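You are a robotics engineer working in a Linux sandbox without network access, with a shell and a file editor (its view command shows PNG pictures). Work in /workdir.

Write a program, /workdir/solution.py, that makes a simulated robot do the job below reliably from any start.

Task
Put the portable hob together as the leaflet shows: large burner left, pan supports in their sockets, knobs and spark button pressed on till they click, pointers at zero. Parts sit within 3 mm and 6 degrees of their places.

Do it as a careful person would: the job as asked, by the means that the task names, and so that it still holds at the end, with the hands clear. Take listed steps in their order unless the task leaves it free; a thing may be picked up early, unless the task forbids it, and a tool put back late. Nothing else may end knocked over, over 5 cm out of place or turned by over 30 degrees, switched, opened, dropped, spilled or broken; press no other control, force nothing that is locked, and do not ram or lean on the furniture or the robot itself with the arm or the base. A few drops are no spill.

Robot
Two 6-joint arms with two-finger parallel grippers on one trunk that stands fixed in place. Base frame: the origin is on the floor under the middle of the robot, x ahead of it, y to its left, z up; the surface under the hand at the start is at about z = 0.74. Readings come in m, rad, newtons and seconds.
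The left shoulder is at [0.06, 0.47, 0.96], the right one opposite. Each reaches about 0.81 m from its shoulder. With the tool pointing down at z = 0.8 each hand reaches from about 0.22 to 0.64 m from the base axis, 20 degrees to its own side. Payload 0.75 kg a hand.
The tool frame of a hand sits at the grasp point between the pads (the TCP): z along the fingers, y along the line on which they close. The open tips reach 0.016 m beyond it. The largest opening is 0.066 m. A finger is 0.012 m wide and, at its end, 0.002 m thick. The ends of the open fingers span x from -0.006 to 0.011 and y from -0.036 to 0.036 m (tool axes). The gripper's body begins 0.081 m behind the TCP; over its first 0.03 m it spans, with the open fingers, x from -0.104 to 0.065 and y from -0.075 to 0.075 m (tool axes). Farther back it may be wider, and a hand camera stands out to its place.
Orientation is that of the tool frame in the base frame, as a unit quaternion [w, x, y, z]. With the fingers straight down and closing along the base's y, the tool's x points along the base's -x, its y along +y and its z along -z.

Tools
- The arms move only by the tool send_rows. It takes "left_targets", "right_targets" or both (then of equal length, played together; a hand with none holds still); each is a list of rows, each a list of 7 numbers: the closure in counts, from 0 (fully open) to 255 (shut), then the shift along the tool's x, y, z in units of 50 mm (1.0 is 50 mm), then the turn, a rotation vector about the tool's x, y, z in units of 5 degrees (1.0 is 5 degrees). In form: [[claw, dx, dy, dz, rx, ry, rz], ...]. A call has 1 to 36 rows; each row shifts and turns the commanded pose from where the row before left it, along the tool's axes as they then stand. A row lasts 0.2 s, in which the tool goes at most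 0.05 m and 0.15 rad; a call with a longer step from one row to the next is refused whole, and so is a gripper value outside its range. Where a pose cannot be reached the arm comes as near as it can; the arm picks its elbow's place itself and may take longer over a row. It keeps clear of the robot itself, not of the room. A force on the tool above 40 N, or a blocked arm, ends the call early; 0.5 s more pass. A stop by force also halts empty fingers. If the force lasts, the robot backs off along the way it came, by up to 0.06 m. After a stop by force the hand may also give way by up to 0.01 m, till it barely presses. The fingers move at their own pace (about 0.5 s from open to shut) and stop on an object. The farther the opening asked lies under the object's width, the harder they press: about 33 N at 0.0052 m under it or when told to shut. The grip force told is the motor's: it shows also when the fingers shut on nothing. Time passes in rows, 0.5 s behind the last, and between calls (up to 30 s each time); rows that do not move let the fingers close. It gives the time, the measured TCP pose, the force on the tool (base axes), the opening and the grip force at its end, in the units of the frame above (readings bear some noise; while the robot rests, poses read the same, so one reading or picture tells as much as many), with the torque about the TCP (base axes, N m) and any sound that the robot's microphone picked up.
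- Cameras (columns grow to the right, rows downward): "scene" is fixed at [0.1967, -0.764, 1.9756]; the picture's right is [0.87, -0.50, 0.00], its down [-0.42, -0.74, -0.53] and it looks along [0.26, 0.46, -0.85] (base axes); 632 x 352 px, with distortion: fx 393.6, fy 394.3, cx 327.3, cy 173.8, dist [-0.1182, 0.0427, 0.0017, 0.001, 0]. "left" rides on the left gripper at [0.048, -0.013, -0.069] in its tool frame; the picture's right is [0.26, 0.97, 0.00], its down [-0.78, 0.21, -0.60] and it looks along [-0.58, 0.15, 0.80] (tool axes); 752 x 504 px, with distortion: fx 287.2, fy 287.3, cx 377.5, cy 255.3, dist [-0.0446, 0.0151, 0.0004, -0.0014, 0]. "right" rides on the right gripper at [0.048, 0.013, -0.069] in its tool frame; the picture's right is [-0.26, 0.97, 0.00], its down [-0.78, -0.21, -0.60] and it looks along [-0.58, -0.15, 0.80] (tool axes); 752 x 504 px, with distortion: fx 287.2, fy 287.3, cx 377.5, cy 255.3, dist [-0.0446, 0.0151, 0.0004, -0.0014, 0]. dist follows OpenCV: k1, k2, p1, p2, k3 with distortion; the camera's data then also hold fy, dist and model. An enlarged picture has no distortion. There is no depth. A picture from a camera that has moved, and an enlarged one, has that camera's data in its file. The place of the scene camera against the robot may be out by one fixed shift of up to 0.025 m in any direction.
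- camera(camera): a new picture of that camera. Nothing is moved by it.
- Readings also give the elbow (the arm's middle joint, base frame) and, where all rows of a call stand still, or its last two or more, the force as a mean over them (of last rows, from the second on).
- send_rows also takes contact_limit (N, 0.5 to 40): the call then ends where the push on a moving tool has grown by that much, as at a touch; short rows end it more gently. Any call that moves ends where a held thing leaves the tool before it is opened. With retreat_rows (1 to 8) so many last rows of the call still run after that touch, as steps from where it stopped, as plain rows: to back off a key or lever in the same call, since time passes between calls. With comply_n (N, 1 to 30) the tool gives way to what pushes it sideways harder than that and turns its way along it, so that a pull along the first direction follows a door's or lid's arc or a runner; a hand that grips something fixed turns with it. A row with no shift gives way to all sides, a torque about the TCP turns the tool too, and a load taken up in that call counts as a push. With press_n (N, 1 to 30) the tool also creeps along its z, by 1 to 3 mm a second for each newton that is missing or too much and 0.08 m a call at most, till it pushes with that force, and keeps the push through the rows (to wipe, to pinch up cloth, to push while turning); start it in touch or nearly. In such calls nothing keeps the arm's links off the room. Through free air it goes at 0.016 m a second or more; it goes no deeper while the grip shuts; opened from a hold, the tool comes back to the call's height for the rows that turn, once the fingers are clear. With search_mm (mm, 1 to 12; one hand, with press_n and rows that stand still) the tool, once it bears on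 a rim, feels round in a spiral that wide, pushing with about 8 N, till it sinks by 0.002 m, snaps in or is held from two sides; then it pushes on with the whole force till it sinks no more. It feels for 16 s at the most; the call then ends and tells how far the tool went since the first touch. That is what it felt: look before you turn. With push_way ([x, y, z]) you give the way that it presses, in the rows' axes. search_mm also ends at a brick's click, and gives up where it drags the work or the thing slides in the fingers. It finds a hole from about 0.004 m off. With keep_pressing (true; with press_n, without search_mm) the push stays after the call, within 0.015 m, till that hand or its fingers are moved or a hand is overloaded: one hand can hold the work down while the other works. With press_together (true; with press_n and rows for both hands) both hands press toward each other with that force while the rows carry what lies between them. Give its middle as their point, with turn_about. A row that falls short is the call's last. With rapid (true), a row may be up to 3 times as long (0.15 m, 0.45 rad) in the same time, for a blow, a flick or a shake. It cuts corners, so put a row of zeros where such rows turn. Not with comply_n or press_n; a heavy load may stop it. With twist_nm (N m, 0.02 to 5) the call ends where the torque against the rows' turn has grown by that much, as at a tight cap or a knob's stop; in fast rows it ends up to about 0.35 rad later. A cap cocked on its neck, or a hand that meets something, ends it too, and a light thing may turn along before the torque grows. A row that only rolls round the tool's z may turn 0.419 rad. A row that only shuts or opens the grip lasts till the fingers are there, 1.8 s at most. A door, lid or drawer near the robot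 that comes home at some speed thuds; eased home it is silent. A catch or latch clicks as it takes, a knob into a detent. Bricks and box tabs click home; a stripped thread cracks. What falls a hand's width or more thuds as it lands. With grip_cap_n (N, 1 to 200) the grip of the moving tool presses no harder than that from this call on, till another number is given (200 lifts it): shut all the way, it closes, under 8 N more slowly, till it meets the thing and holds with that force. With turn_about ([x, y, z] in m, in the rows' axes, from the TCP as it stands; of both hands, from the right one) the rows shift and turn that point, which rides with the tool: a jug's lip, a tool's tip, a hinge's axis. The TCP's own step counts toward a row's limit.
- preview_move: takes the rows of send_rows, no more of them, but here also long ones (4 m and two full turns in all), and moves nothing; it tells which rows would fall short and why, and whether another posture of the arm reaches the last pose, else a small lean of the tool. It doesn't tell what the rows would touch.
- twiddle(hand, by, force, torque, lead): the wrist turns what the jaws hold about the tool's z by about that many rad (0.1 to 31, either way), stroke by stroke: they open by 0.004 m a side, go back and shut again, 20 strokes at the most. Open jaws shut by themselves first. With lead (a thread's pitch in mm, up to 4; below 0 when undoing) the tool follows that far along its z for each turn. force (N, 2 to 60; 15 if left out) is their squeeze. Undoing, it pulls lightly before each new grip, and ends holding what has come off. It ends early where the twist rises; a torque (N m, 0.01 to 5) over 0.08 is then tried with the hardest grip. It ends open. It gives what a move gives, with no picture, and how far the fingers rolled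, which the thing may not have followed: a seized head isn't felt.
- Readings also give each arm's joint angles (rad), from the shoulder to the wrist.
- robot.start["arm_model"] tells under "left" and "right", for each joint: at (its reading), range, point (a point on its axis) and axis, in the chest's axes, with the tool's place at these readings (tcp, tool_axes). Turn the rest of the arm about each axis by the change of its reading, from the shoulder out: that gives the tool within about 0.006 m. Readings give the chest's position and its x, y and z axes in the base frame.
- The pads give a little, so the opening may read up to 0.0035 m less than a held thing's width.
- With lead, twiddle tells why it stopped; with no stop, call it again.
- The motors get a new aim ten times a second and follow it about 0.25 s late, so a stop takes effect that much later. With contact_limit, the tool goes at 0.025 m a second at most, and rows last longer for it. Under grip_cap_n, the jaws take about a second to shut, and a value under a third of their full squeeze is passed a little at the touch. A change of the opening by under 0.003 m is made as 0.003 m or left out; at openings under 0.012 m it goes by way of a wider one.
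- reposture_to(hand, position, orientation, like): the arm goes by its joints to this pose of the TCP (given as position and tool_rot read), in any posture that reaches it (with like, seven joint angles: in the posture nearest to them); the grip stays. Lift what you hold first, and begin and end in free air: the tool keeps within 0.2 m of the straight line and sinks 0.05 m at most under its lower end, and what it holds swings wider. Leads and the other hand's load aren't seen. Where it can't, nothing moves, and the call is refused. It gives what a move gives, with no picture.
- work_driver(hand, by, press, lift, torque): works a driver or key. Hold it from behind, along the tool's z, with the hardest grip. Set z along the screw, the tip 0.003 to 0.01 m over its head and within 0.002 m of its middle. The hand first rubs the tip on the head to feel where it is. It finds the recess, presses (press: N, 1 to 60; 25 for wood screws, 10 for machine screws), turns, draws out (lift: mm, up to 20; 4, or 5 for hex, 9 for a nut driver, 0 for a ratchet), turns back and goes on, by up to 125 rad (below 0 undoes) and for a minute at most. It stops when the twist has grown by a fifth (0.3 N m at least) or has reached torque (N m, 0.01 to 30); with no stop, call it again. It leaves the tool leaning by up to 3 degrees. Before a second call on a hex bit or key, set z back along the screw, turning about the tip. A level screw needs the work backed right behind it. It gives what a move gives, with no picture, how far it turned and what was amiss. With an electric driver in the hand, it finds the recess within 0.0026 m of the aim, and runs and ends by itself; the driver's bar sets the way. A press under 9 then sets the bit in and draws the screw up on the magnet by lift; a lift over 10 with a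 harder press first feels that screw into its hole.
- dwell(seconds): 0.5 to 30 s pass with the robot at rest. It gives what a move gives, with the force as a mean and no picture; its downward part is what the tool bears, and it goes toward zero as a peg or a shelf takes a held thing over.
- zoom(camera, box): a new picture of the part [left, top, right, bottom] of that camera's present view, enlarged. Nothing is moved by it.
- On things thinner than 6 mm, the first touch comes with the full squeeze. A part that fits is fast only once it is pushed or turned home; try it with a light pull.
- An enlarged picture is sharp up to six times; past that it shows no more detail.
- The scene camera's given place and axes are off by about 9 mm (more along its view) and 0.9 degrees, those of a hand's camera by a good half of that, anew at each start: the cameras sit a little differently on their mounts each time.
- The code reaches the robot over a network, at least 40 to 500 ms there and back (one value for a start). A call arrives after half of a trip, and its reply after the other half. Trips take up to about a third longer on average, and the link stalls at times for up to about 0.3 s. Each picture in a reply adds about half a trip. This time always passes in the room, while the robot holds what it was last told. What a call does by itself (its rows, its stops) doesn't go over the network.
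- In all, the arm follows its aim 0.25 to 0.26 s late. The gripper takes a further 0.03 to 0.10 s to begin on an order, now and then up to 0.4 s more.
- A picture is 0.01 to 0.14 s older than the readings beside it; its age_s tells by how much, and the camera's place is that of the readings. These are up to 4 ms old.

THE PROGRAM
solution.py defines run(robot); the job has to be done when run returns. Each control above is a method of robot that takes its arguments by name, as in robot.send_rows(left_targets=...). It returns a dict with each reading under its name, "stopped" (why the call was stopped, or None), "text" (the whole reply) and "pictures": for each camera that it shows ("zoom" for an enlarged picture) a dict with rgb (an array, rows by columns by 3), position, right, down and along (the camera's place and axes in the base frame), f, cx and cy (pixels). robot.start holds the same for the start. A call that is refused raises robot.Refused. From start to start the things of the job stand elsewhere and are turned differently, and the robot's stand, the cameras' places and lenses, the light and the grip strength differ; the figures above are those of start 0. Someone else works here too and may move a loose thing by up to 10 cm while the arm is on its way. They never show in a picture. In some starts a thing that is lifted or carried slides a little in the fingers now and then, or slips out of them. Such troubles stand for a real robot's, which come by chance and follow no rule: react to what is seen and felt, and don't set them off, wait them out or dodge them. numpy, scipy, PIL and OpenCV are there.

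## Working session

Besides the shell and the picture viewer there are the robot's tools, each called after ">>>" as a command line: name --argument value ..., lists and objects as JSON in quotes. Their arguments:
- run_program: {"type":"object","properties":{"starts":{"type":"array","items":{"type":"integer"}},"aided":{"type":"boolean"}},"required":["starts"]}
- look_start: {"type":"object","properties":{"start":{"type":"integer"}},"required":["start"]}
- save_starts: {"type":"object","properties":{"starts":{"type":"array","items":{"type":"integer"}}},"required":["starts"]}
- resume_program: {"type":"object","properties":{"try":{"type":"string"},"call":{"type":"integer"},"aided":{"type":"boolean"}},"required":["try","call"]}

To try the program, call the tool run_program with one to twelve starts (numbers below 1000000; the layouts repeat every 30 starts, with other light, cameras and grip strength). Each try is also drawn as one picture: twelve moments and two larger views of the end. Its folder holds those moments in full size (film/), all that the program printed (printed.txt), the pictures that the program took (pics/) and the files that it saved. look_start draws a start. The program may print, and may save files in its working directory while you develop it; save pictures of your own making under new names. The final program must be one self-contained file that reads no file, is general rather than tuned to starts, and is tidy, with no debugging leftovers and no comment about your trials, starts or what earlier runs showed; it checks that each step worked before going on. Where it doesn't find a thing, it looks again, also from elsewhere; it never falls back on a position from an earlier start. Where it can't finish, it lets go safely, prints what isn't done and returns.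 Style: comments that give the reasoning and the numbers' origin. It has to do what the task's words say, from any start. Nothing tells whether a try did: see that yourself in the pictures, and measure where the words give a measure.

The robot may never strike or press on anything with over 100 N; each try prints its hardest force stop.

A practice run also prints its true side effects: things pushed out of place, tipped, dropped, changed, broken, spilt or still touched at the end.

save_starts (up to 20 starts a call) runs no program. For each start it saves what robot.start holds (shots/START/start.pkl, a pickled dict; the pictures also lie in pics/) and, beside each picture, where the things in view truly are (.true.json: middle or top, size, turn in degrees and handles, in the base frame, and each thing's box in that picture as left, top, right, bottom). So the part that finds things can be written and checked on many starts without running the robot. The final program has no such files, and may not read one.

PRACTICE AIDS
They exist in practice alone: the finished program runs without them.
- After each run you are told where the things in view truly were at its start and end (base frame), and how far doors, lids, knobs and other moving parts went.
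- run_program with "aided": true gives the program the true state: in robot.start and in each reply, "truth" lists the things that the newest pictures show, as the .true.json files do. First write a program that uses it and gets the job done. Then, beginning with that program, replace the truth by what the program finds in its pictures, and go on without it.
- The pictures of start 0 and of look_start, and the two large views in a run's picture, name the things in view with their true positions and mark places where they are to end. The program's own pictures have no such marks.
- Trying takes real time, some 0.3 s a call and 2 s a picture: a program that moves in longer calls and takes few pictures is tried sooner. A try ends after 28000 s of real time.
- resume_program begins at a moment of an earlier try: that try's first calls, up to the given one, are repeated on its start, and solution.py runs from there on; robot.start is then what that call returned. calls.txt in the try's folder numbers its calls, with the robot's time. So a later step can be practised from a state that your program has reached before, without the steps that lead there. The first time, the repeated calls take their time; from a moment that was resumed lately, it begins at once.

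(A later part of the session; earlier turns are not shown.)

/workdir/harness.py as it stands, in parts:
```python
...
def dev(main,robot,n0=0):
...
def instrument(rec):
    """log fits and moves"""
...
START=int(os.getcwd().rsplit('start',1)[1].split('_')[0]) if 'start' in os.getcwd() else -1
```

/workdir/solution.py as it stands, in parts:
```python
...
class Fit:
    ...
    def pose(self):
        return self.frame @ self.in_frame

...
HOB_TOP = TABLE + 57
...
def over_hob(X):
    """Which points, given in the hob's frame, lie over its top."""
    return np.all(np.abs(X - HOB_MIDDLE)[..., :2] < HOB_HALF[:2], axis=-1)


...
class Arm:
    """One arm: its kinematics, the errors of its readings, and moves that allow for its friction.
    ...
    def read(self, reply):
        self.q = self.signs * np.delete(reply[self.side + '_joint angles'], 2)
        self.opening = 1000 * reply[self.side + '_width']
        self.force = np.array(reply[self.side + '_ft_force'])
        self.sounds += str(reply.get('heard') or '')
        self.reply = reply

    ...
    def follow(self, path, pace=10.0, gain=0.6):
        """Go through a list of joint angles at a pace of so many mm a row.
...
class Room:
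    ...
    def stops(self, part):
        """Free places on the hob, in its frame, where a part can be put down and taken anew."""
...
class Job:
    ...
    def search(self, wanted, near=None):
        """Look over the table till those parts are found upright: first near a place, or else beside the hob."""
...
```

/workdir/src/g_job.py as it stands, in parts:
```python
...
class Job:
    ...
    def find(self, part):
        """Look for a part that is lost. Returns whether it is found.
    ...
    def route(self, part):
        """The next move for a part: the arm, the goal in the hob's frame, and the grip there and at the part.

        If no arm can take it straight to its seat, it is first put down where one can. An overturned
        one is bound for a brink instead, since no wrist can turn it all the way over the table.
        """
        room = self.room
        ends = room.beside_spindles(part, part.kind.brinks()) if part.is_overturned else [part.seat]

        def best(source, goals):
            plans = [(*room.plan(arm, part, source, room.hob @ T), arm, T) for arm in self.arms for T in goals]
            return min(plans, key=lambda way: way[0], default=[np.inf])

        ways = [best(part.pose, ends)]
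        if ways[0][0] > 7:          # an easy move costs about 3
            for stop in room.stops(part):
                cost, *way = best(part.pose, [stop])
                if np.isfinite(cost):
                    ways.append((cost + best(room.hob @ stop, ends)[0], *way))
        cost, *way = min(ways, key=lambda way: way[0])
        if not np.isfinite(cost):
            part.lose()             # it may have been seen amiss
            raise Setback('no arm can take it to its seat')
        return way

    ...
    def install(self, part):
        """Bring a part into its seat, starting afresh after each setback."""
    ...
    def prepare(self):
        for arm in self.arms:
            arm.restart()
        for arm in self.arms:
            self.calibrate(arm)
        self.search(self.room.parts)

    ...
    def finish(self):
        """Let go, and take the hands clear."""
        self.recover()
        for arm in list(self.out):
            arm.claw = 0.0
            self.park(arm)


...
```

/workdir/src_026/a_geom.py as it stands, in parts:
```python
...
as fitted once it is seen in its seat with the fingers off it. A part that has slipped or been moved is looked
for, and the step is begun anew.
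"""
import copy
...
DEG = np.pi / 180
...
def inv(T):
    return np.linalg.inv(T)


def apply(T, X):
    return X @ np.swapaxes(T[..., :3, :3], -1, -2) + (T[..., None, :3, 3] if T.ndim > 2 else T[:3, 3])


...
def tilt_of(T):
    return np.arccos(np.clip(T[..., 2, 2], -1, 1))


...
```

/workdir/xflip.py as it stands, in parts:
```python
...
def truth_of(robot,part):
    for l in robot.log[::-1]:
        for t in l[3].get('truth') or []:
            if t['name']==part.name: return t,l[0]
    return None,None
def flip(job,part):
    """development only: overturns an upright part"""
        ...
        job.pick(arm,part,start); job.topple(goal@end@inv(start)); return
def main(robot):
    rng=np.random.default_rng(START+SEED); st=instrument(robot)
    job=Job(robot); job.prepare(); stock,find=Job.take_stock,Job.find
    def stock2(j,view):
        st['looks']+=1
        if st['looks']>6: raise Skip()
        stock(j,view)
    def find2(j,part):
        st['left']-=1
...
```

```bash
cd /workdir && python - <<'E'
import re
p='src/g_job.py'; s=open(p).read()
old="""        ways = [best(part.pose, ends)]
        if ways[0][0] > 7:          # an easy move costs about 3
            for stop in room.stops(part):
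                cost, *way = best(part.pose, [stop])
"""
new="""        here = part.pose.copy()
        if over_hob(apply(inv(room.hob), here[:3, 3])):
            here[2, 3] = max(here[2, 3], HOB_TOP)          # seen 1 mm too low, it would leave the fingers no room
        ways = [best(here, ends)]
        if ways[0][0] > 7:          # an easy move costs about 3
            for stop in room.stops(part):
                cost, *way = best(here, [stop])
"""
assert old in s; open(p,'w').write(s.replace(old,new))
p='src/a_geom.py'; s=open(p).read()
old="""for, and the step is begun anew.
"""
new="""for, stood up or turned back if it has fallen over, and the step is begun anew.
"""
assert old in s; open(p,'w').write(s.replace(old,new))
E
cat > xflip2.py <<'E'
exec_src=None
E
python - <<'E'
s=open('/workdir/xflip.py').read()
head=s[:s.index('def main(robot):')]
main='''
class Stop(BaseException): pass
def main(robot):
    st=instrument(robot); follow=Arm.follow; t0=time.time()
    def capped(arm,*a,**k):
        if robot.n>(420 if START>99 else 330) or time.time()-t0>1500: raise Stop()
        return follow(arm,*a,**k)
    Arm.follow=capped
    job=Job(robot); job.prepare(); find=Job.find; rng=np.random.default_rng(START)
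    def find2(j,part):
        r=find(j,part); t,n=truth_of(robot,part)
        print('FOUND',part.name,r,type(part.kind).__name__,r and round(tilt_of(part.pose)/DEG),'| true',t and (t['centre'],t['tilt']),n); return r
    Job.find=find2
    if START>99:
        for part in job.room.parts[:5]: job.install(part); print('INSTALLED',part.name)
    else:
        for i in (3,4,6):
            part=job.room.parts[i]
            if i!=4:
                try: flip(job,part)
                except Setback as e: print('FLIP FAILED',e)
            job.install(part); print('INSTALLED',part.name)
    job.finish()
def run(robot): dev(main,robot)
'''
open('/workdir/xflip2.py','w').write(head+main)
E
python build.py xall.py && (timeout 250 python mock.py 3 | tail -3) && tail -2 /tmp/mock/m_start3/log.txt; python build.py xflip2.py; python -c "import ast;ast.parse(open('/workdir/solution.py').read())"
```

```text
calls 390 cpu 95
start 3 time 728 calls 243 pics 145 not seated: []
n390 t728   mv r 1 by [-153.6 -216.9   75.5] err [-0.4 -0.3  0.2] dq [ 1 -2  1 -2  1  0] F [0 0 0] w 66.0
The hob is put together.
```

>>> run_program --starts '[115,2]' --aided true

```text
start 115: the program ran to its end; ended at 473 s after 198 calls; force stops 0; side effects: none; picture: runs/031_start115/film.png
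truly, at the start (base frame, m): portable hob middle [0.547, -0.105, 0.776], turned -90.0 degrees; drip liner middle [0.467, 0.286, 0.755], turned -88.0 degrees; large burner head middle [0.587, 0.165, 0.765], turned -88.0 degrees; large flame ring middle [0.55, -0.358, 0.756], turned -88.0 degrees; large burner cap middle [0.462, -0.361, 0.754], turned -88.0 degrees; pan support middle [0.428, -0.486, 0.779], turned -88.0 degrees; drip liner middle [0.627, 0.291, 0.755], turned -88.0 degrees; small burner head middle [0.672, 0.168, 0.765], turned -88.0 degrees; small flame ring middle [0.385, -0.363, 0.756], turned -88.0 degrees; small burner cap middle [0.631, -0.355, 0.754], turned -88.0 degrees; pan support middle [0.598, -0.48, 0.779], turned -88.0 degrees; hob knob middle [0.512, 0.157, 0.761], turned -63.0 degrees; hob knob middle [0.417, 0.154, 0.761], turned -128.0 degrees; spark button middle [0.463, 0.195, 0.757], turned -178.0 degrees; pan support board middle [0.512, -0.441, 0.744], turned -88.0 degrees; drip liner board middle [0.549, 0.243, 0.752], turned -88.0 degrees
truly, at the end (base frame, m): portable hob middle [0.547, -0.105, 0.776], turned -90.0 degrees; drip liner middle [0.574, -0.195, 0.804], turned -38.0 degrees; large burner head middle [0.573, -0.016, 0.814], turned -57.0 degrees; large flame ring middle [0.573, -0.015, 0.833], turned -113.0 degrees; large burner cap middle [0.462, -0.361, 0.754], turned -88.0 degrees; pan support middle [0.428, -0.486, 0.779], turned -88.0 degrees; drip liner middle [0.573, -0.014, 0.804], turned -87.0 degrees; small burner head middle [0.574, -0.195, 0.814], turned -92.0 degrees; small flame ring middle [0.385, -0.363, 0.756], turned -88.0 degrees; small burner cap middle [0.631, -0.355, 0.754], turned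 -88.0 degrees; pan support middle [0.598, -0.48, 0.779], turned -88.0 degrees; hob knob middle [0.512, 0.157, 0.761], turned -63.0 degrees; hob knob middle [0.417, 0.154, 0.761], turned -128.0 degrees; spark button middle [0.463, 0.195, 0.757], turned -178.0 degrees; pan support board middle [0.512, -0.441, 0.744], turned -88.0 degrees; drip liner board middle [0.549, 0.243, 0.752], turned -88.0 degrees
calls 198 cpu 80

start 2: the program ran to its end; ended at 619 s after 195 calls; force stops 0; side effects: none; picture: runs/031_start2/film.png
truly, at the start (base frame, m): portable hob middle [0.558, -0.109, 0.776], turned -89.0 degrees; drip liner middle [0.459, 0.292, 0.755], turned -86.0 degrees; large burner head middle [0.582, 0.175, 0.765], turned -86.0 degrees; large flame ring middle [0.567, -0.358, 0.756], turned -90.0 degrees; large burner cap middle [0.479, -0.358, 0.754], turned -90.0 degrees; pan support middle [0.442, -0.482, 0.779], turned -90.0 degrees; drip liner middle [0.619, 0.302, 0.755], turned -86.0 degrees; small burner head middle [0.667, 0.18, 0.765], turned -86.0 degrees; small flame ring middle [0.402, -0.358, 0.756], turned -90.0 degrees; small burner cap middle [0.649, -0.358, 0.754], turned -90.0 degrees; pan support middle [0.612, -0.482, 0.779], turned -90.0 degrees; hob knob middle [0.507, 0.165, 0.761], turned -61.0 degrees; hob knob middle [0.412, 0.159, 0.761], turned -126.0 degrees; spark button middle [0.457, 0.202, 0.757], turned -176.0 degrees; drip liner board middle [0.542, 0.252, 0.752], turned -86.0 degrees; pan support board middle [0.527, -0.44, 0.744], turned -90.0 degrees
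truly, at the end (base frame, m): portable hob middle [0.558, -0.109, 0.776], turned -89.0 degrees; drip liner middle [0.459, 0.292, 0.755], turned -86.0 degrees; large burner head middle [0.583, -0.019, 0.814], turned 11.0 degrees; large flame ring middle [0.582, -0.019, 0.833], turned -114.0 degrees; large burner cap middle [0.583, -0.018, 0.842], turned -72.0 degrees; pan support middle [0.442, -0.482, 0.779], turned -90.0 degrees; drip liner middle [0.619, 0.302, 0.755], turned -86.0 degrees; small burner head middle [0.667, 0.18, 0.765], turned -86.0 degrees; small flame ring middle [0.402, -0.358, 0.756], turned -90.0 degrees; small burner cap middle [0.649, -0.358, 0.754], turned -90.0 degrees; pan support middle [0.612, -0.482, 0.779], turned -90.0 degrees; hob knob middle [0.507, 0.165, 0.761], turned -61.0 degrees; hob knob middle [0.413, 0.159, 0.761], turned -126.0 degrees; spark button middle [0.457, 0.202, 0.757], turned -176.0 degrees; pan support board middle [0.527, -0.44, 0.744], turned -90.0 degrees; drip liner board middle [0.542, 0.252, 0.752], turned -86.0 degrees
calls 195 cpu 213
```

```bash
cd /workdir; for d in runs/031_start115 runs/031_start2; do echo == $d; grep -h "ROUTE\|FLIP\|CARRY\|FOUND\|INSTALLED\|SKIPPED\|SURVEY\|left the tool\|: it \|: the \|SEATED" $d/log.txt | cut -c1-220; done
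```

```text
== runs/031_start115
n53 t180 SEATED? right drip liner False [493.6 -51.    0. ]
n53 t180 ROUTE right drip liner left az-110 lean 43 bot -> az -74 lean 43 bot [ 0. 90.  0.]
n72 t220 SEATED? right drip liner False [180.6  -0.5   0. ]
n72 t220 ROUTE right drip liner right az  70 lean 43 bot -> az  86 lean 43 bot [  0. -90.   0.]
n93 t258 SEATED? right drip liner True [0.7 0.1 0. ]
INSTALLED right drip liner
n93 t258 SEATED? left drip liner False [312.4 -51.    0. ]
n93 t258 ROUTE left drip liner left az -75 lean 43 bot -> az -74 lean 43 bot [ 0. 90.  0.]
n114 t296 SEATED? left drip liner True [1.1 0.2 0. ]
INSTALLED left drip liner
n114 t296 SEATED? small burner head False [377.5 -51.5   0. ]
n114 t296 ROUTE small burner head left az -20 lean 31 top -> az -34 lean 31 top [ 0.  90.   0.5]
n134 t338 SEATED? small burner head False [180.9  -1.6   0. ]
n134 t338 ROUTE small burner head right az  51 lean 31 top -> az  61 lean 31 top [  0.  -90.    0.5]
n156 t383 SEATED? small burner head True [ 0.6 -0.2  0. ]
INSTALLED small burner head
n156 t383 SEATED? large burner head False [181.  -51.5   0. ]
n156 t383 ROUTE large burner head left az -80 lean 34 top -> az -49 lean 34 top [ 0.  90.   0.5]
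n177 t425 SEATED? large burner head True [0.2 0.1 0. ]
INSTALLED large burner head
n177 t425 SEATED? large flame ring False [340.4 -79.    0. ]
n177 t425 ROUTE large flame ring right az  75 lean 28 top -> az  51 lean 28 top [ 0. 90. 28.]
n197 t466 SEATED? large flame ring True [ 0.6 -0.1  0. ]
INSTALLED large flame ring
== runs/031_start2
FLIPPING large burner head cost 6.6 tilt 136
n71 t241 SURVEY large burner head [67, 69, 71] guess [461.  38. 812.] tilt 1 az -122 -> Overturned [461.  38. 814.] tilt 0 az 0 | true (array([463.,  30., 813.]), 180)
FOUND large burner head True Overturned 0 | true ([0.463, 0.03, 0.813], 180) 71
n71 t241 SEATED? large burner head False [130.9  -0.4   0. ]
n71 t241 ROUTE large burner head right az  10 lean 46 top -> az  92 lean 69 bot [-120.   -120.     30.09]
n93 t330 SURVEY large burner head [89, 91, 93] guess [ 473. -239.  813.] tilt 48 az 82 -> Head [ 473. -239.  814.] tilt 48 az 82 | true (array([ 471., -246.,  814.]), 48)
FOUND large burner head True Head 48 | true ([0.471, -0.246, 0.814], 48) 93
n93 t330 SEATED? large burner head False [265.9   5.5   0. ]
n93 t330 ROUTE large burner head right az -87 lean 15 bot -> az  52 lean 34 top [ 0.  90.   0.5]
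n114 t387 SEATED? large burner head True [ 0.7 -0.1  0. ]
INSTALLED large burner head
n114 t387 SEATED? large flame ring False [339.3 -79.    0. ]
n114 t387 ROUTE large flame ring right az  75 lean 31 top -> az  52 lean 31 top [ 0. 90. 28.]
n132 t415 SEATED? large flame ring True [ 0.7 -0.3  0. ]
INSTALLED large flame ring
FLIPPING large burner cap cost 16.5 tilt 115
n154 t484 SURVEY large burner cap [150, 152, 154] guess [461.  47. 798.] tilt 16 az 87 -> Overturned [461.  46. 801.] tilt 0 az 0 | true (array([463.,  39., 803.]), 180)
FOUND large burner cap True Overturned 0 | true ([0.463, 0.039, 0.803], 180) 154
n154 t484 SEATED? large burner cap False [134.5 -40.5   0. ]
n154 t484 ROUTE large burner cap right az  15 lean 46 top -> az  92 lean 69 bot [-120.   -120.     29.54]
n175 t566 SURVEY large burner cap [171, 173, 175] guess [ 470. -251.  804.] tilt 0 az 0 -> Cap [ 470. -250.  803.] tilt 0 az 0 | true (array([ 467., -258.,  803.]), 0)
FOUND large burner cap True Cap 0 | true ([0.467, -0.258, 0.803], 0) 175
n175 t566 SEATED? large burner cap False [265.5 -38.9   0. ]
n175 t566 ROUTE large burner cap right az -50 lean 31 top -> az  32 lean 31 top [ 0.  90.  38.5]
n193 t609 SEATED? large burner cap True [ 0.4 -0.8  0. ]
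INSTALLED large burner cap
```

```bash
cd /workdir && python build.py final && wc -l solution.py && awk 'length>120{print FILENAME": "FNR": "length}' solution.py; python -m pyflakes solution.py 2>&1 | head; python - <<'E'
import ast,re,collections
s=open('/workdir/solution.py').read(); t=ast.parse(s)
names=[n.name for n in ast.walk(t) if isinstance(n,(ast.FunctionDef,ast.ClassDef))]+[x.id for n in t.body if isinstance(n,ast.Assign) for tg in n.targets for x in ast.walk(tg) if isinstance(x,ast.Name)]
print('used once:',[n for n in set(names) if len(re.findall(r'\b%s\b'%n,s))<2])
print([ (i+1,l) for i,l in enumerate(s.split('\n')) if re.search(r'\b(trial|try \d|start \d|run \d|debug|TODO|earlier run|open\(|pickle|truth)',l)])
E
cat src/b_view.py src/c_hob.py
```

```text
1918 solution.py
python3.13: No module named pyflakes
used once: []
[(951, '    def trial(pose):'), (960, '    return max(map(trial, guesses), key=lambda result: result[0])[1]')]


# ---------------------------------------------------------------- outlines and pictures
# An outline is an array with one row per edge point: place (3), tangent (3), contrast (1).
# Contrast +1: as the camera sees it, the picture is darker to the left of the tangent (inside a
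# loop that runs anticlockwise); -1: lighter there; 0: either.

def circle(radius, z, contrast=0, count=48, centre=(0, 0)):
    X = ring_points(radius, z, count)
    return np.c_[X + [*centre, 0], np.cross(UP, X) / radius, np.full(count, contrast)]


def line(a, b, contrast=0, count=4, inset=0.2):
    a, b = np.array(a, float), np.array(b, float)
    s = np.linspace(inset, 1 - inset, count)[:, None]
    return np.c_[a + s * (b - a), np.tile(unit(b - a), (count, 1)), np.full(count, contrast)]


def polygon(corners, z, contrast, count=4):
    ends = [[x, y, z] for x, y in corners]
    return np.vstack([line(a, b, contrast, count) for a, b in zip(ends, ends[1:] + ends[:1])])


def facing(rim, eye, taper=0.0):
    """Which points of a level circle on a cylinder or a cone are on the side that faces the eye."""
    return np.sum((np.cross(rim[:, 3:6], UP) + taper * UP) * (eye - rim[:, :3]), axis=1) > 0


def drum(radius, bottom, top, eye, contrast=0, count=48, centre=(0, 0)):
    """The silhouette of an upright cylinder: the near half of its foot, the far half of its top."""
    rim = circle(radius, top, contrast, count, centre)
    rim[facing(rim, eye), 2] = bottom
    return rim


def turned(profile, eye):
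    """The silhouette, from any side, of a convex body with that profile of (radius, z) from the bottom up."""
    rims = [circle(radius, z) for radius, z in profile]
    steps = np.diff(profile, axis=0)
    tapers = np.r_[-1e3, -steps[:, 0] / steps[:, 1], 1e3]           # the flat ends count as steep cones
    edges = [rim[facing(rim, eye, below) != facing(rim, eye, above)]
             for rim, below, above in zip(rims, tapers, tapers[1:])]
    for low, high, taper in zip(rims, rims[1:], tapers[1:]):
        front = facing(low, eye, taper)
        edges += [line(low[k, :3], high[k, :3], 0, 5, 0.1) for k in np.flatnonzero(front != np.roll(front, 1))]
    return np.vstack(edges)


def moved(T, outline):
    return np.c_[apply(T, outline[:, :3]), outline[:, 3:6] @ T[:3, :3].T, outline[:, 6]]


def prism(radius, bottom, top):
    """A cylinder as a convex solid: rows (n, d) with n . x <= d inside."""
    sides = np.c_[ring_points(1, 0, 16), np.full(16, radius)]
    return np.vstack([sides, [0, 0, 1, top], [0, 0, -1, -bottom]])


def box(low, high):
    """A box between two corners as a convex solid."""
    return np.c_[np.vstack([np.eye(3), -np.eye(3)]), np.r_[high, np.negative(low)]]


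def hidden_by(solid, eye, X):
    """Which points the convex solid hides from the eye."""
    rate = (X - eye) @ solid[:, :3].T
    meet = (solid[:, 3] - solid[:, :3] @ eye) / np.where(np.abs(rate) < 1e-9, 1e-9, rate)
    enter = np.where(rate <= -1e-9, meet, 0).max(-1)
    leave = np.where(rate > -1e-9, meet, 1).min(-1)
    return np.maximum(enter, 0) < np.minimum(leave, 1)


def slope_of(rgb, blur):
    """The gradient of the colour that changes most, scaled to length 1 at clear edges and 0 in the grain."""
    smooth = cv2.GaussianBlur(rgb, (0, 0), blur)
    g = np.stack([cv2.Sobel(smooth, cv2.CV_32F, 1, 0), cv2.Sobel(smooth, cv2.CV_32F, 0, 1)], -1)
    best = np.argmax(np.sum(g * g, axis=-1), axis=-1)
    step = np.take_along_axis(g, best[..., None, None], axis=2)[:, :, 0] * (blur * 2.5 / 8)    # in grey levels
    return np.float32(step / (norm(step) + 15)[..., None])


class View:
    """An undistorted picture, the pose of its camera and the things that block its sight."""

    def __init__(self, picture, camera, blinds=()):
        self.rgb = picture['rgb'].astype(np.float32)
        self.f = picture['f']
        self.centre = np.array([picture['cx'], picture['cy']]) - 0.5   # pixel 0 has its middle at 0.5
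        self.camera, self.eye = camera, camera[:3, 3]
        self.blinds = list(blinds)                                     # pairs of a pose and hides(eye, points)
        self.slopes = {}

    def behind(self, blinds):
        """The same view with more things in the way."""
        view = copy.copy(self)
        view.blinds = self.blinds + blinds
        return view

    def project(self, X):
        c = (X - self.eye) @ self.camera[:3, :3]
        return c[..., :2] / np.maximum(c[..., 2:], 1e-3) * self.f + self.centre

    def rays(self, pixels):
        return np.c_[(pixels - self.centre) / self.f, np.ones(len(pixels))] @ self.camera[:3, :3].T

    def on_level(self, pixels, z):
        rays = self.rays(pixels)
        return self.eye + rays * ((z - self.eye[2]) / np.minimum(rays[:, 2:], -1e-3))

    def scale(self, X):
        """Pixels per mm at a place."""
        return self.f / max((X - self.eye) @ self.camera[:3, 2], 1.0)

    def sees(self, X):
        u = self.project(X)
        seen = np.all((u > 3) & (u < np.array(self.rgb.shape[1::-1]) - 4), axis=-1)
        for T, hides in self.blinds:
            back = inv(T)
            seen &= ~hides(apply(back, self.eye), apply(back, X))
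        return seen

    def sample(self, pixels, image=None):
        image = self.rgb if image is None else image
        flat = np.clip(pixels, -9, 9999).reshape(-1, pixels.shape[-2], 2).astype(np.float32)
        found = cv2.remap(image, flat, None, cv2.INTER_LINEAR, borderMode=cv2.BORDER_REPLICATE)
        return found.reshape(pixels.shape[:-1] + image.shape[2:])

    def colours(self, X):
        """The colours at those of the points that are in sight."""
        X = X[self.sees(X)]
        return self.sample(self.project(X)) if len(X) else np.zeros((0, 3))

    def normals(self, outline):
        """Where an outline lies in the picture, and the direction to the right of each tangent."""
        u = self.project(outline[:, :3])
        t = unit(self.project(outline[:, :3] + 0.01 * outline[:, 3:6]) - u)
        return u, np.c_[-t[:, 1], t[:, 0]]

    def reduced(self, factor):
        """The same view, blurred and shrunk by a factor below 1."""
        if factor >= 1:
            return self
        rgb = cv2.GaussianBlur(self.rgb, (0, 0), 1 / factor)
        rgb = cv2.warpAffine(rgb, np.diag([factor, factor, 0])[:2], tuple(int(n * factor) for n in rgb.shape[1::-1]))
        cx, cy = self.centre * factor + 0.5
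        return View({'rgb': rgb, 'f': self.f * factor, 'cx': cx, 'cy': cy}, self.camera, self.blinds)

    def toward(self, place, cell, half):
        """A square picture from the same eye, aimed straight at a place, where a pixel is cell mm wide."""
        ray = unit(place - self.eye)
        right = unit(np.cross(self.camera[:3, 1], ray))
        camera = shift(self.eye)
        camera[:3, :3] = np.c_[right, np.cross(ray, right), ray]
        steps = cell * np.arange(-half, half + 1)
        plane = (place + grid(steps, steps) @ camera[:3, [1, 0]].T).reshape(len(steps), len(steps), 3)
        smooth = self.reduced(2 / cell / self.scale(place))
        rgb = smooth.sample(smooth.project(plane))
        return View({'rgb': rgb, 'f': norm(place - self.eye) / cell, 'cx': half + 0.5, 'cy': half + 0.5}, camera)

    def slope(self, blur):
        blur = max(round(blur * 2) / 2, 1.0)
        if blur not in self.slopes:
            self.slopes[blur] = slope_of(self.rgb, blur)
        return self.slopes[blur]

    def match(self, outline, motions, blur):
        """How well the outline lies on edges of the picture (0 to 1) after each of the motions."""
        _, normal = self.normals(outline)
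        g = self.sample(self.project(apply(motions, outline[:, :3])), self.slope(blur))
        along = np.sum(g * normal, axis=-1)
        across = np.abs(g[..., 0] * normal[:, 1] - g[..., 1] * normal[:, 0])
        return np.mean(np.where(outline[:, 6] == 0, np.abs(along), along * outline[:, 6]) - across, axis=1)

    def edges(self, outline, reach):
        """The strongest edge within reach (pixels) across each point: pixel, normal, and whether it is clear."""
        u, normal = self.normals(outline)
        steps = np.arange(-np.ceil(reach) - 3, np.ceil(reach) + 3.1, 0.5)
        along = np.c_[normal[:, 1], -normal[:, 0]]
        path = u[:, None] + normal[:, None] * steps[:, None]
        profile = sum(self.sample(path + k * along[:, None]) for k in (-1, 0, 1)) / 3
        g = ndimage.gaussian_filter1d(profile, 1.8, axis=1, order=1, mode='nearest') * 2
        contrast = outline[:, 6:]
        g = np.where(contrast == 0, np.sqrt(np.mean(g * g, axis=2)), g.mean(axis=2) * contrast)
        peak = (g[:, 6:-6] >= g[:, 5:-7]) & (g[:, 6:-6] >= g[:, 7:-5])
        k = 6 + np.argmax(g[:, 6:-6] * peak / (1 + (steps[6:-6] / reach) ** 2), axis=1)
        before, top, after = (g[np.arange(len(u)), k + d] for d in (-1, 0, 1))
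        offset = steps[k] + 0.25 * (before - after) / np.minimum(before - 2 * top + after, -1e-6)
        clear = (top > 1.5) & (top >= before) & (top >= after)
        return u + normal * offset[:, None], normal, clear


class Fit:
    """The pose of a model that lays its outline on the edges of a picture.

    model(eye) gives the outline in the model's frame. The start pose is trusted as far as sigma says
    (three turns and three shifts in the axes of the frame `about`, by default the model's own), and
    up to twice as far is searched. `support` is the share of the outline in sight that lies on edges.
    """

    EDGE_NOISE = 0.6   # pixels; neighbouring points share their errors, so more than their scatter

    def __init__(self, view, model, start, sigma, about=None, search=True):
        self.view, self.model = view, model
        self.frame = first = start if about is None else about
        self.in_frame = inv(first) @ start
        self.support, self.count, self.information = 0.0, 0, np.zeros((6, 6))
        if search:
            self._search(2 * np.array(sigma, float))
        for reach in (5, 3, 2, 2):
            self._refine(first, np.array(sigma, float), reach)

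    @property
    def pose(self):
        return self.frame @ self.in_frame

    def outline(self):
        outline = moved(self.pose, self.model(apply(inv(self.pose), self.view.eye)))
        return outline[self.view.sees(outline[:, :3])]

    def _rates(self, own, normal):
        """How far points of the frame move across their edges, in pixels, with each turn and shift."""
        to_camera = inv(self.view.camera) @ self.frame
        c = apply(to_camera, own)
        push = np.c_[normal, -np.sum(normal * c[:, :2], axis=1) / c[:, 2]] * (self.view.f / c[:, 2:])
        push = push @ to_camera[:3, :3]
        return np.c_[np.cross(own, push), push]

    def _search(self, span):
        """Coarse to fine: each round tries a grid of up to 2500 poses, evenly spaced in the picture."""
        for _ in range(6):
            outline = self.outline()
            outline = outline[::1 + len(outline) // 160]
            if len(outline) < 12:
                return
            rates = self._rates(apply(inv(self.frame), outline[:, :3]), self.view.normals(outline)[1])
            pixels = span * np.sqrt(np.mean(rates ** 2, axis=0))
            step = 1.5
            while np.prod(2 * np.round(pixels / step) + 1) > 2500:
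                step *= 1.1
            counts = np.round(pixels / step).astype(int)
            frames = self.frame @ pose_of(grid(*[np.arange(-n, n + 1) * s / max(n, 1) for s, n in zip(span, counts)]))
            self.frame = frames[np.argmax(self.view.match(outline, frames @ inv(self.frame), 0.7 * step))]
            if step < 2:
                return
            span = span * np.minimum(1, 1.2 * step / np.maximum(pixels, 1e-9))

    def _refine(self, first, sigma, reach):
        view, outline = self.view, self.outline()
        if len(outline) < 12:
            self.support, self.count = 0.0, 0
            return
        pixel, normal, clear = view.edges(outline, reach)
        own = apply(inv(self.frame), outline[:, :3])
        for _ in range(3):
            miss = np.sum((view.project(apply(self.frame, own)) - pixel) * normal, axis=1)
            J = self._rates(own, normal)
            weight = clear / (1 + (miss / (0.4 * reach)) ** 2) ** 2 / self.EDGE_NOISE ** 2
            self.information = J.T @ (J * weight[:, None])
            gradient = J.T @ (weight * miss) + vector_of(inv(first) @ self.frame) / sigma ** 2
            self.frame = self.frame @ pose_of(-np.linalg.solve(self.information + np.diag(sigma ** -2), gradient))
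        self.count = int(np.sum(clear & (np.abs(miss) < 1.0)))
        self.support = self.count / len(outline)


# ---------------------------------------------------------------- the hob
# Its frame lies on its top, midway between the burners, x to the back and y to the left.
# All sizes of the hob and its parts were measured in enlarged pictures.

TABLE = 740.0            # height of the work surface, from the robot's description
BOARD = TABLE + 8        # the boards that the parts lie on
HOB_TOP = TABLE + 57
LEFT, RIGHT = 90.0, -90.0          # y of the burners and of their knobs
SOCKET = 48.1                      # the sockets lie this far from a burner in x and in y
SPINDLE_X = -120.0
SOCKETS = [(x, y + dy) for y in (LEFT, RIGHT) for x in (SOCKET, -SOCKET) for dy in (SOCKET, -SOCKET)]
HOB_MIDDLE, HOB_HALF = np.array([-23, 0, -30]), np.array([129, 185, 30])           # its body
HOB_COLUMNS = np.array([(0, y, 19, 16) for y in (LEFT, RIGHT)] + [(x, y, 7, 6.5) for x, y in SOCKETS]
                       + [(SPINDLE_X, y, 3, 12) for y in (LEFT, 0, RIGHT)])         # x, y, radius, height
LEAFLET_X, LEAFLET_Y, LEAFLET_HALF = 135.0, -35.0, 295.0     # room for the leaflet: front, middle, half width
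DARK_SPOTS = np.array(SOCKETS + [(-89.7, y) for y in (LEFT, RIGHT)])             # sockets and printed zeros
RED_SPOTS = np.array([(x, y + dy) for y in (LEFT, RIGHT) for x, dy in ((-117.2, 27.15), (-143, 0))])


def on_table(hob):
    """The hob's pose with the height and the level that the table gives it."""
    return shift(hob[0, 3], hob[1, 3], HOB_TOP) @ turn(2, yaw_of(hob))


def over_hob(X):
    """Which points, given in the hob's frame, lie over its top."""
    return np.all(np.abs(X - HOB_MIDDLE)[..., :2] < HOB_HALF[:2], axis=-1)


def hob_hides(eye, X):
    """Which points the hob's body and the burners' bosses hide from the eye."""
    body = box(HOB_MIDDLE - HOB_HALF, HOB_MIDDLE + HOB_HALF - 5 * UP)
    bosses = [hidden_by(prism(21, 0, 17), eye - [0, y, 0], X - [0, y, 0]) for y in (LEFT, RIGHT)]
    return np.any([hidden_by(body, eye, X), *bosses], axis=0)


def hob_marks():
    """The printed zero and the two red flames round each spindle."""
    a = np.arange(20) * np.pi / 10
    rounded = np.c_[np.cos(a), np.sin(a)]
    rounded = np.sign(rounded) * np.abs(rounded) ** (2 / 2.6) * [6.25, 4.13]     # a superellipse
    marks = []
    for y in (LEFT, RIGHT):
        marks.append(polygon(rounded + [-89.7, y + 0.4], 0, 1, 1))
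        for dy, tip, widest, end, half in ((27.15, -107.9, -119.9, -123.7, 4.4), (0.05, -137.2, -144.4, -147.1, 2.23)):
            flame = np.array([(tip, 0), (widest, half), (end, 0), (widest, -half)])
            marks.append(polygon(flame + [0, y + dy], 0, 1))
    return np.vstack(marks)


HOB_MARKS = hob_marks()


def hob_outline(eye):
    bosses = [circle(r, 15.8, contrast, 32, (0, y)) for y in (LEFT, RIGHT) for r, contrast in ((17.5, 0), (11.9, 1))]
    return np.vstack([HOB_MARKS] + bosses + [drum(6.95, 0, 6.45, eye, 1, 32, centre) for centre in SOCKETS])


def spots_on_white(view):
    """The pixels of small dark and of small red spots on a white ground."""
    grey = view.rgb.mean(axis=2)
    ground = cv2.morphologyEx(cv2.GaussianBlur(grey, (0, 0), 1), cv2.MORPH_CLOSE, np.ones((61, 61)))
    red, green = view.rgb[..., 0], view.rgb[..., 1]
    is_red = (red - green > 0.25 * ground) & (red > 1.5 * green)
    kinds = []
    for mask in ((grey < 0.55 * ground) & ~is_red, is_red):
        _, _, stats, middles = cv2.connectedComponentsWithStats(ndimage.binary_fill_holes(mask).astype(np.uint8))
        spots = []
        for (_, _, width, height, area), middle in zip(stats[1:], middles[1:]):
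            if 10 <= area <= 4000 and area > 0.3 * width * height:
                round_it = middle + ring_points(0.5 * max(width, height) + 4, 0, 16)[:, :2]
                colour = np.median(view.sample(round_it), axis=0)
                if colour.min() > max(0.75 * colour.max(), 70):
                    spots.append(middle)
        kinds.append(np.array(spots).reshape(-1, 2))
    return kinds


def find_hob(view):
    """The hob's pose from its pattern of spots, wherever it stands and with a camera some degrees off."""
    dark, red = spots_on_white(view)
    pixels = np.vstack([dark, red])
    if len(pixels) < 6:
        return None
    seen = view.on_level(pixels, HOB_TOP)[:, :2] @ [1, 1j]
    model = np.vstack([DARK_SPOTS, RED_SPOTS]) @ [1, 1j]
    other_kind = (np.arange(len(model)) < len(DARK_SPOTS))[:, None] != (np.arange(len(seen)) < len(dark))
    # Two pairs of spots fix a turn, a shift and a scale; the other spots vote.
    m, s = np.nonzero(~other_kind)
    i, j = np.triu_indices(len(m), 1)
    apart = np.abs(model[m[j]] - model[m[i]]) > 80
    i, j = i[apart], j[apart]
    factor = (seen[s[j]] - seen[s[i]]) / (model[m[j]] - model[m[i]])
    likely = (np.abs(np.abs(factor) - 1) < 0.25) & (factor.real > 0)       # the knobs face the robot
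    if not likely.any():
        return None
    factor, origin = factor[likely], (seen[s[i]] - factor * model[m[i]])[likely]
    misses = np.abs((origin[:, None] + factor[:, None] * model)[..., None] - seen) + 1e3 * other_kind
    best = np.argmax(np.maximum(0, 1 - (misses.min(axis=2) / 14) ** 2).sum(axis=1))
    hit = misses[best].min(axis=1) < 14
    if hit.sum() < 6:
        return None
    spots = np.c_[model.real, model.imag, 3.0 * (np.arange(len(model)) < len(SOCKETS))][hit]
    pixels = pixels[misses[best].argmin(axis=1)][hit]
    start = shift(origin[best].real, origin[best].imag, HOB_TOP) @ turn(2, np.angle(factor[best]))
    sigma = np.array([0.1, 0.1, 0.3, 50, 50, 30])

    def errors(x):
        return np.r_[(view.project(apply(start @ pose_of(x), spots)) - pixels).ravel(), x / sigma]

    rough = start @ pose_of(least_squares(errors, np.zeros(6), loss='soft_l1', x_scale=sigma).x)
    fit = Fit(view, hob_outline, rough, sigma, search=False)
    return fit if fit.support > 0.5 and fit.count > 80 else None
```

```bash
cd /workdir && cat src/d_hand.py src/e_arm.py
```

```text
# ---------------------------------------------------------------- the hand
# The grip frame has the tool's axes; its origin is midway between the very ends of the fingers.
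# The fingers' shape was measured in the hand's own pictures, the rest is from the robot's description.

def claw_for(opening):
    return float(np.clip(255 * (1 - opening / FULL_OPENING), 0, 255))


def finger_outline(opening):
    """The edges near both fingertips that the hand's camera sees against the ground."""
    lines = []
    for side in (1, -1):
        front, back = np.array([4.95, side * opening / 2, 0]), np.array([-4.95, side * opening / 2, 0])
        outer = front + [0, side * 2.1, 0]
        chain = [(outer + 24 * np.array([0.203, side * 0.437, -1]), outer), (front, back),
                 (back, back + 30 * np.array([-0.358, side * 0.1, -1]))]
        lines += [line(a, b, side, 16, 0.12) for a, b in chain]
    return np.vstack(lines)


def finger_solids(opening, margin=1.2):
    """Each finger as a wedge, with the block at its root."""
    solids = []
    for side in (1, -1):
        wedge = np.array([[0, 0, 1, 0], [0, -1, -0.1, 0], [0, 1, 0.437, 2.1], [-1, 0, 0.358, 4.95],
                          [1, 0, 0.37, 4.95], [1, 0.47, 0.41, 5.95]])
        root = np.array([[0, 0, 1, -50], [0, -1, -0.1, 0], [0, 1, 0, 45], [-1, 0, 0, 35], [1, 0, 0.2, 13]])
        for planes in (wedge, root):
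            planes = np.vstack([planes, [0, 0, -1, 62.0]])          # cut off before the camera
            planes[:, 3] += planes[:, 1] * opening / 2 + margin * norm(planes[:, :3])
            solids.append(planes * [1, side, 1, 1])
    return solids


def in_sight(cameras, X):
    """Which points a camera sees well: from above, and beyond the open fingers or between them."""
    c = apply(inv(cameras), X)
    across, down = np.abs(c[..., 0] / c[..., 2]), c[..., 1] / c[..., 2]
    free = np.where(down < -0.36, (across < 1.1) & (down > -0.76), (across < 0.2) & (down < 0.6))
    return free & (c[..., 2] > 0) & (cameras[:, None, 2, 3] - X[:, 2] > 0.75 * norm(c))


# ---------------------------------------------------------------- the arms

class Setback(Exception):
    """A step did not work out; the part is looked at afresh and tried again."""


class Arm:
    """One arm: its kinematics, the errors of its readings, and moves that allow for its friction.

    Joint angles q are the readings without the dummy third one, signed as on the right arm.
    """

    LIMITS = np.array([[-3.05, -1.81, 0.2, -3.05, 0.0, -3.05], [3.05, 1.22, 3.1, 3.05, 2.19, 3.05]])
    # From comparing commands with readings: how far a joint hangs below its command, per m of the hand's
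    # lever; half the band in which friction holds it (the shoulder's grows with the lever); and its scatter.
    SAG = np.array([0, 34, 29, 41, 5, 0]) / 1000
    PLAY, PLAY_PER_LEVER = np.array([[1.1, 0, 8.2, 1.3, 3.3, 2.2], [0, 28, 0, 0, 0, 0]]) / 1000
    SCATTER = np.array([1.2, 3, 6, 4, 4, 4]) / 1000
    STIFFNESS = np.array([300, 290, 300, 90, 90, 90])   # N m per rad, from pressing on a firm top
    TIP = np.array([2.0, 0.0, 16.0])     # the fingers' ends in the tool frame, from the robot's description
    # Prior spread of the calibration: joint zeros, sag under gravity, shoulder's place, camera's mount.
    SPREAD = np.r_[[0.008, 0.02, 0.008, 0.05, 0.05, 0.07], [0.01, 0.015, 0.02, 0.02], [8, 8, 4], [0.012] * 3, [8] * 3]

    def __init__(self, robot, side):
        self.robot, self.side = robot, side
        model = robot.start['arm_model'][side]
        points = 1000 * np.array(model['point'])
        self.shoulder = points[1] + [0, 0, 1000 * robot.start['chest position'][2]]
        self.signs = np.array([1, 1, 1, 1, 1, 1] if model['axis'][0][2] > 0 else [-1, 1, 1, -1, 1, -1])
        self.upper, self.fore = norm(points[3] - points[1]), norm(points[5] - points[3])
        self.hand = norm(1000 * np.array(model['tcp']) - points[5])
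        rise = points[3] - points[1]
        outward = rise[:2] @ unit(points[5, :2] - points[1, :2])
        self.upright = np.arctan2(rise[2], outward) + model['at'][1]     # the upper arm's slope at q = 0
        self.sounds = ''
        self.read(robot.start)

        picture = robot.start['pictures'][side]
        camera = shift(1000 * np.array(picture['position']))
        camera[:3, :3] = Rotation.from_matrix(np.array([picture[k] for k in ('right', 'down', 'along')]).T).as_matrix()
        self.given_mount = inv(self.forward(self.q)) @ camera
        self.lens = picture['f'], np.array([picture['cx'], picture['cy']]), np.array(picture['rgb'].shape[1::-1])
        self.errors = np.zeros(len(self.SPREAD))
        self.grip_to_camera = shift(-self.TIP) @ self.given_mount
        self.sightings, self.knows_fingertips = [], False

        self.held = None       # the pose in the grip frame of what it holds
        self.command, self.claw = self.q.copy(), 0.0
        self.drift = np.zeros(6)     # what the joints lately were off beyond sag and play

    def read(self, reply):
        self.q = self.signs * np.delete(reply[self.side + '_joint angles'], 2)
        self.opening = 1000 * reply[self.side + '_width']
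        self.force = np.array(reply[self.side + '_ft_force'])
        self.sounds += str(reply.get('heard') or '')
        self.reply = reply

    # -- kinematics

    def links(self, q):
        """The frames at the elbow, the wrist and the tool."""
        q = np.moveaxis(q, -1, 0)
        elbow = shift(self.shoulder) @ turn(2, q[0]) @ turn(1, q[1] - self.upright) @ shift(self.upper, 0, 0)
        wrist = elbow @ turn(1, self.upright + q[2] - np.pi / 2) @ shift(self.fore, 0, 0) @ turn(0, q[3])
        tool = wrist @ turn(1, q[4]) @ turn(0, q[5]) @ shift(self.hand, 0, 0) @ turn(1, np.pi / 2)
        return elbow, wrist, tool

    def forward(self, q):
        return self.links(q)[2]

    def inverse(self, tool):
        """Joint angles (elbow up, wrist bent down) for a tool pose, and by how many mm it is out of reach."""
        wrist = tool[..., :3, 3] - self.hand * tool[..., :3, 2] - self.shoulder
        waist = np.arctan2(wrist[..., 1], wrist[..., 0])
        rise = np.arctan2(wrist[..., 2], norm(wrist[..., :2]))
        a, b = self.upper, self.fore
        span = np.clip(norm(wrist), 150, a + b - 6)       # the last 6 mm would need a straight elbow
        shoulder = self.upright - rise - np.arccos((a * a + span ** 2 - b * b) / (2 * a * span))
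        dip = np.arccos((b * b + span ** 2 - a * a) / (2 * b * span)) - rise
        M = turn(1, -dip) @ turn(2, -waist) @ tool @ turn(1, -np.pi / 2)
        q = [waist, shoulder, dip + np.pi / 2 - shoulder, np.arctan2(M[..., 1, 0], -M[..., 2, 0]),
             np.arccos(np.clip(M[..., 0, 0], -1, 1)), np.arctan2(M[..., 0, 1], M[..., 0, 2])]
        return np.stack(q, -1), np.abs(norm(wrist) - span)

    def levers(self, q):
        """The lever in m that a weight in the hand has about each joint."""
        elbow, wrist, tool = self.links(q)
        joints = [(elbow[..., :3, 1], self.shoulder), (elbow[..., :3, 1], elbow[..., :3, 3]),
                  (wrist[..., :3, 0], wrist[..., :3, 3]), (wrist[..., :3, 1], wrist[..., :3, 3])]
        levers = [np.cross(tool[..., :3, 3] - place, axis)[..., 2] / 1000 for axis, place in joints]
        return np.insert(np.stack(levers, -1), [0, 4], 0, axis=-1)

    def bend(self, q, errors):
        """True minus read joint angles: a zero error, and a give that grows with the lever."""
        return errors[:6] + np.r_[0, errors[6:10], 0] * self.levers(q)

    def camera_at(self, q, errors=None):
        errors = self.errors if errors is None else errors
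        return shift(errors[10:13]) @ self.forward(q + self.bend(q, errors)) @ self.given_mount @ pose_of(errors[13:])

    def grip_at(self, q):
        return self.camera_at(q) @ inv(self.grip_to_camera)

    @property
    def grip(self):
        return self.grip_at(self.q)

    def solve(self, grip):
        """The readings at which the grip frame truly has that pose, and whether the arm can go there."""
        mount = self.given_mount @ pose_of(self.errors[13:])
        true, short = self.inverse(shift(-self.errors[10:13]) @ grip @ self.grip_to_camera @ inv(mount))
        q = true - self.bend(true - self.errors[:6], self.errors)
        q = true - self.bend(q, self.errors)
        # The wrist's two rolls line up at q[4] = 0 and would swing wildly near there.
        free = np.all((q > self.LIMITS[0] + 0.06) & (q < self.LIMITS[1] - 0.06), axis=-1) & (q[..., 4] > 0.14)
        return q, free & (q[..., 2] > 0.36) & (short < 0.5)

    def reach(self, grip, point=(0, 0, 0)):
        """The joint angles for a grip pose. If the arm is too short, the hand leans to get the point there."""
        low, high = self.LIMITS[0] + [0.03, 0.03, 0.12, 0.03, 0.1, 0.03], self.LIMITS[1] - 0.03

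        def misses(q):
            miss = inv(grip) @ self.grip_at(q)
            return np.r_[apply(miss, np.array(point)) - point, 20 * vector_of(miss)[:3]]

        return least_squares(misses, np.clip(self.solve(grip)[0], low, high), bounds=(low, high), max_nfev=20).x

    def raised(self, q, height):
        """The joint angles with the tool that much higher, and drawn in if the arm is too short for that."""
        q = self.inverse(shift(0, 0, height) @ self.forward(q))[0] if height > 0 else q
        return np.clip(q, *self.LIMITS)

    # -- moves

    def send(self, commands, rest=2):
        """Command a list of joint angles, one row each. Returns why the arm was stopped, if it was."""
        rows = []
        for command in commands:
            whole = vector_of(inv(self.forward(self.command)) @ self.forward(command))
            count = int(max(norm(whole[3:]) / 45, norm(whole[:3]) / 0.135)) + 1        # within a row's limits
            poses = self.forward(np.linspace(self.command, command, count + 1))
            steps = vector_of(inv(poses[:-1]) @ poses[1:])
            rows += [[self.claw, *step[3:] / 50, *step[:3] / (5 * DEG)] for step in steps]
            self.command = command
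        rows = np.array(rows + [[self.claw, 0, 0, 0, 0, 0, 0]] * rest).tolist()
        for first in range(0, len(rows), 36):
            self.read(self.robot.send_rows(**{self.side + '_targets': rows[first:first + 36]}))
            stopped = self.reply['stopped']
            if stopped:
                self.restart()
                return stopped
        return None

    def command_for(self, q, way):
        """The command that brings the joints to q when they move that way (1, -1, or 0 to stay put)."""
        levers = self.levers(q)
        return q + way * (self.PLAY + self.PLAY_PER_LEVER * np.abs(levers)) - self.SAG * levers - self.drift

    def follow(self, path, pace=10.0, gain=0.6):
        """Go through a list of joint angles at a pace of so many mm a row.

        Where the fingertips end up corrects the drift, by that gain (one number, or one for each of
        x, y and z). The drift changes from place to place, so a long way starts without it.
        """
        commands, start = [], self.q
        self.drift *= np.exp(-(norm(path[-1] - start) / 0.6) ** 2)
        for end in path:
            fine = self.forward(np.linspace(start, end, 9))
            steps = 8 * np.abs(vector_of(inv(fine[:-1]) @ fine[1:]))
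            rows = np.r_[norm(steps[:, 3:]) / pace, norm(steps[:, :3]) / 0.11, np.abs(end - start) / 0.15].max()
            way = np.clip((end - start) / self.SCATTER, -1, 1)
            commands += list(self.command_for(np.linspace(start, end, int(rows) + 2), way))
            start = end
        stopped = self.send(commands)
        if stopped:
            raise Setback(stopped)
        here, wanted = self.grip[:3, 3], self.grip_at(path[-1])[:3, 3]
        self.drift += np.clip(self.q - self.aim(here + gain * (wanted - here)), -0.012, 0.012)

    def close_in(self, grip, way_out, within):
        """Bring the grip frame to a pose, within so many mm along each of its axes. Returns whether it got there.

        Every correction comes from above: where the joints turn round to lift, they jump by their play.
        """
        def miss():
            return np.max(np.abs((inv(grip) @ self.grip)[:3, 3]) / within)

        for _ in range(5):
            above = (self.grip - grip)[2, 3]
            if miss() < 1:
                break
            if above > 3 and self.force[2] > 8:       # it bears on something; in free air friction feigns 4 N
                return False
            self.follow([self.reach(T) for T in [shift(8 * way_out) @ grip] * int(above < 3) + [grip]], pace=6)
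        return miss() < 1.6

    def rates(self, q):
        """Where the fingertips are, and how they move with each joint (3 x 6)."""
        places = self.grip_at(q + 1e-4 * np.eye(7, 6, -1))[:, :3, 3]
        return places[0], (places[1:] - places[0]).T / 1e-4

    def aim(self, place):
        """The joint angles that bring the fingertips to a place, with the wrist as it stands."""
        q = self.q.copy()
        for _ in range(4):
            here, rates = self.rates(q)
            q[:3] += np.clip(np.linalg.solve(rates[:, :3], place - here), -0.15, 0.15)
            q[2] = max(q[2], 0.3)       # short of a straight elbow
        return q

    def push(self, q, force):
        """Bear down from q with so many N: each soft joint is commanded beyond its place by its share of the load."""
        turns = self.rates(q)[1].T @ (-force * UP) / 1000 / self.STIFFNESS
        command = self.command_for(q, np.clip(turns / 0.01, -1, 1)) + turns
        return self.send(list(np.linspace(self.command, command, 4)[1:]), rest=3)

    def restart(self):
        """Make the commanded pose known: have the robot take the present pose as its aim."""
        self.command = self.command_for(self.q, 0)
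        tool = self.forward(self.command)
        x, y, z, w = Rotation.from_matrix(tool[:3, :3]).as_quat()
        position, like = (tool[:3, 3] / 1000).tolist(), np.insert(self.signs * self.command, 2, 0).tolist()
        try:
            self.read(self.robot.reposture_to(hand=self.side, position=position, orientation=[w, x, y, z], like=like))
        except self.robot.Refused:
            self.command = self.q.copy()        # a stop leaves the aim about where the arm is

    def set_opening(self, opening, rows=4):
        self.claw = claw_for(opening)
        self.send([], rest=rows)

    # -- pictures

    def look(self, points=None):
        """A picture that is free of distortion, enlarged as far as it still shows the points."""
        f, centre, size = self.lens
        camera = self.camera_at(self.q)
        low, high = np.zeros(2), size.astype(float)
        if points is not None:
            c = apply(inv(camera), points)
            pixels = np.clip(c[:, :2] / np.maximum(c[:, 2:], 1) * f + centre, 0, size)
            half = size / 2 * np.clip(np.max(np.ptp(pixels, axis=0) / size), 1 / 5, 1)
            middle = np.clip((pixels.min(axis=0) + pixels.max(axis=0)) / 2, half, size - half)
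            low, high = middle - half, middle + half
        picture = self.robot.zoom(camera=self.side, box=[int(v) for v in (*low, *high)])['pictures']['zoom']
        return View(picture, camera, [(self.grip, partial(hidden_by, solid)) for solid in finger_solids(self.opening)])

    # -- calibration

    def note_hob(self, fit):
        """Keep a view of the hob for the calibration; the encoders' steps add 0.4 mm and 0.1 degrees of noise."""
        covariance = inv(fit.information + 1e-6 * np.eye(6)) + np.diag([0.0017] * 3 + [0.4] * 3) ** 2
        self.sightings.append((self.q.copy(), inv(fit.view.camera) @ fit.pose, inv(np.linalg.cholesky(covariance))))

    def calibrate(self, hob, trust):
        """Fit the arm's errors and the hob's place (known to trust mm) to all views of the hob."""
        q, seen, weights = (np.array(column) for column in zip(*self.sightings))
        spread = np.r_[self.SPREAD, trust, trust, trust / 200]

        def placed(x):
            return hob @ shift(x[-3], x[-2], 0) @ turn(2, x[-1])

        def misses(y):
            x = y * spread
            miss = vector_of(inv(self.camera_at(q, x[:-3]) @ seen) @ placed(x))
            return np.r_[np.einsum('nij,nj->ni', weights, miss).ravel(), y]

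        x = least_squares(misses, np.r_[self.errors, 0, 0, 0] / spread, loss='soft_l1', f_scale=3).x * spread
        self.errors = x[:-3]
        return placed(x)

    def find_fingertips(self):
        """Measure where the fingertips lie before the camera; wants a bright ground behind them."""
        guess = self.camera_at(self.q) @ inv(self.given_mount @ pose_of(self.errors[13:])) @ shift(self.TIP)
        outline = finger_outline(self.opening)
        view = self.look(apply(guess, np.vstack([outline[:, :3] + [dx, 0, 0] for dx in (-10, 10)])))
        view.blinds = []
        fit = Fit(view, lambda eye: outline, guess, [0.008] * 3 + [5] * 3)
        if fit.support > 0.8:
            self.grip_to_camera, self.knows_fingertips = inv(fit.pose) @ view.camera, True
```

```bash
cd /workdir && sed -i 's/    def trial(pose):/    def weighed(pose):/; s/map(trial, guesses)/map(weighed, guesses)/' src/c_parts.py && python build.py final && python -c "import solution" && grep -n "weighed" solution.py && rm -rf src_032 && cp -r src src_032 && cp solution.py solution_032.py && md5sum solution.py
```

```text
951:    def weighed(pose):
960:    return max(map(weighed, guesses), key=lambda result: result[0])[1]
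28e3f4faded2abaa463261efb7863961  solution.py
```

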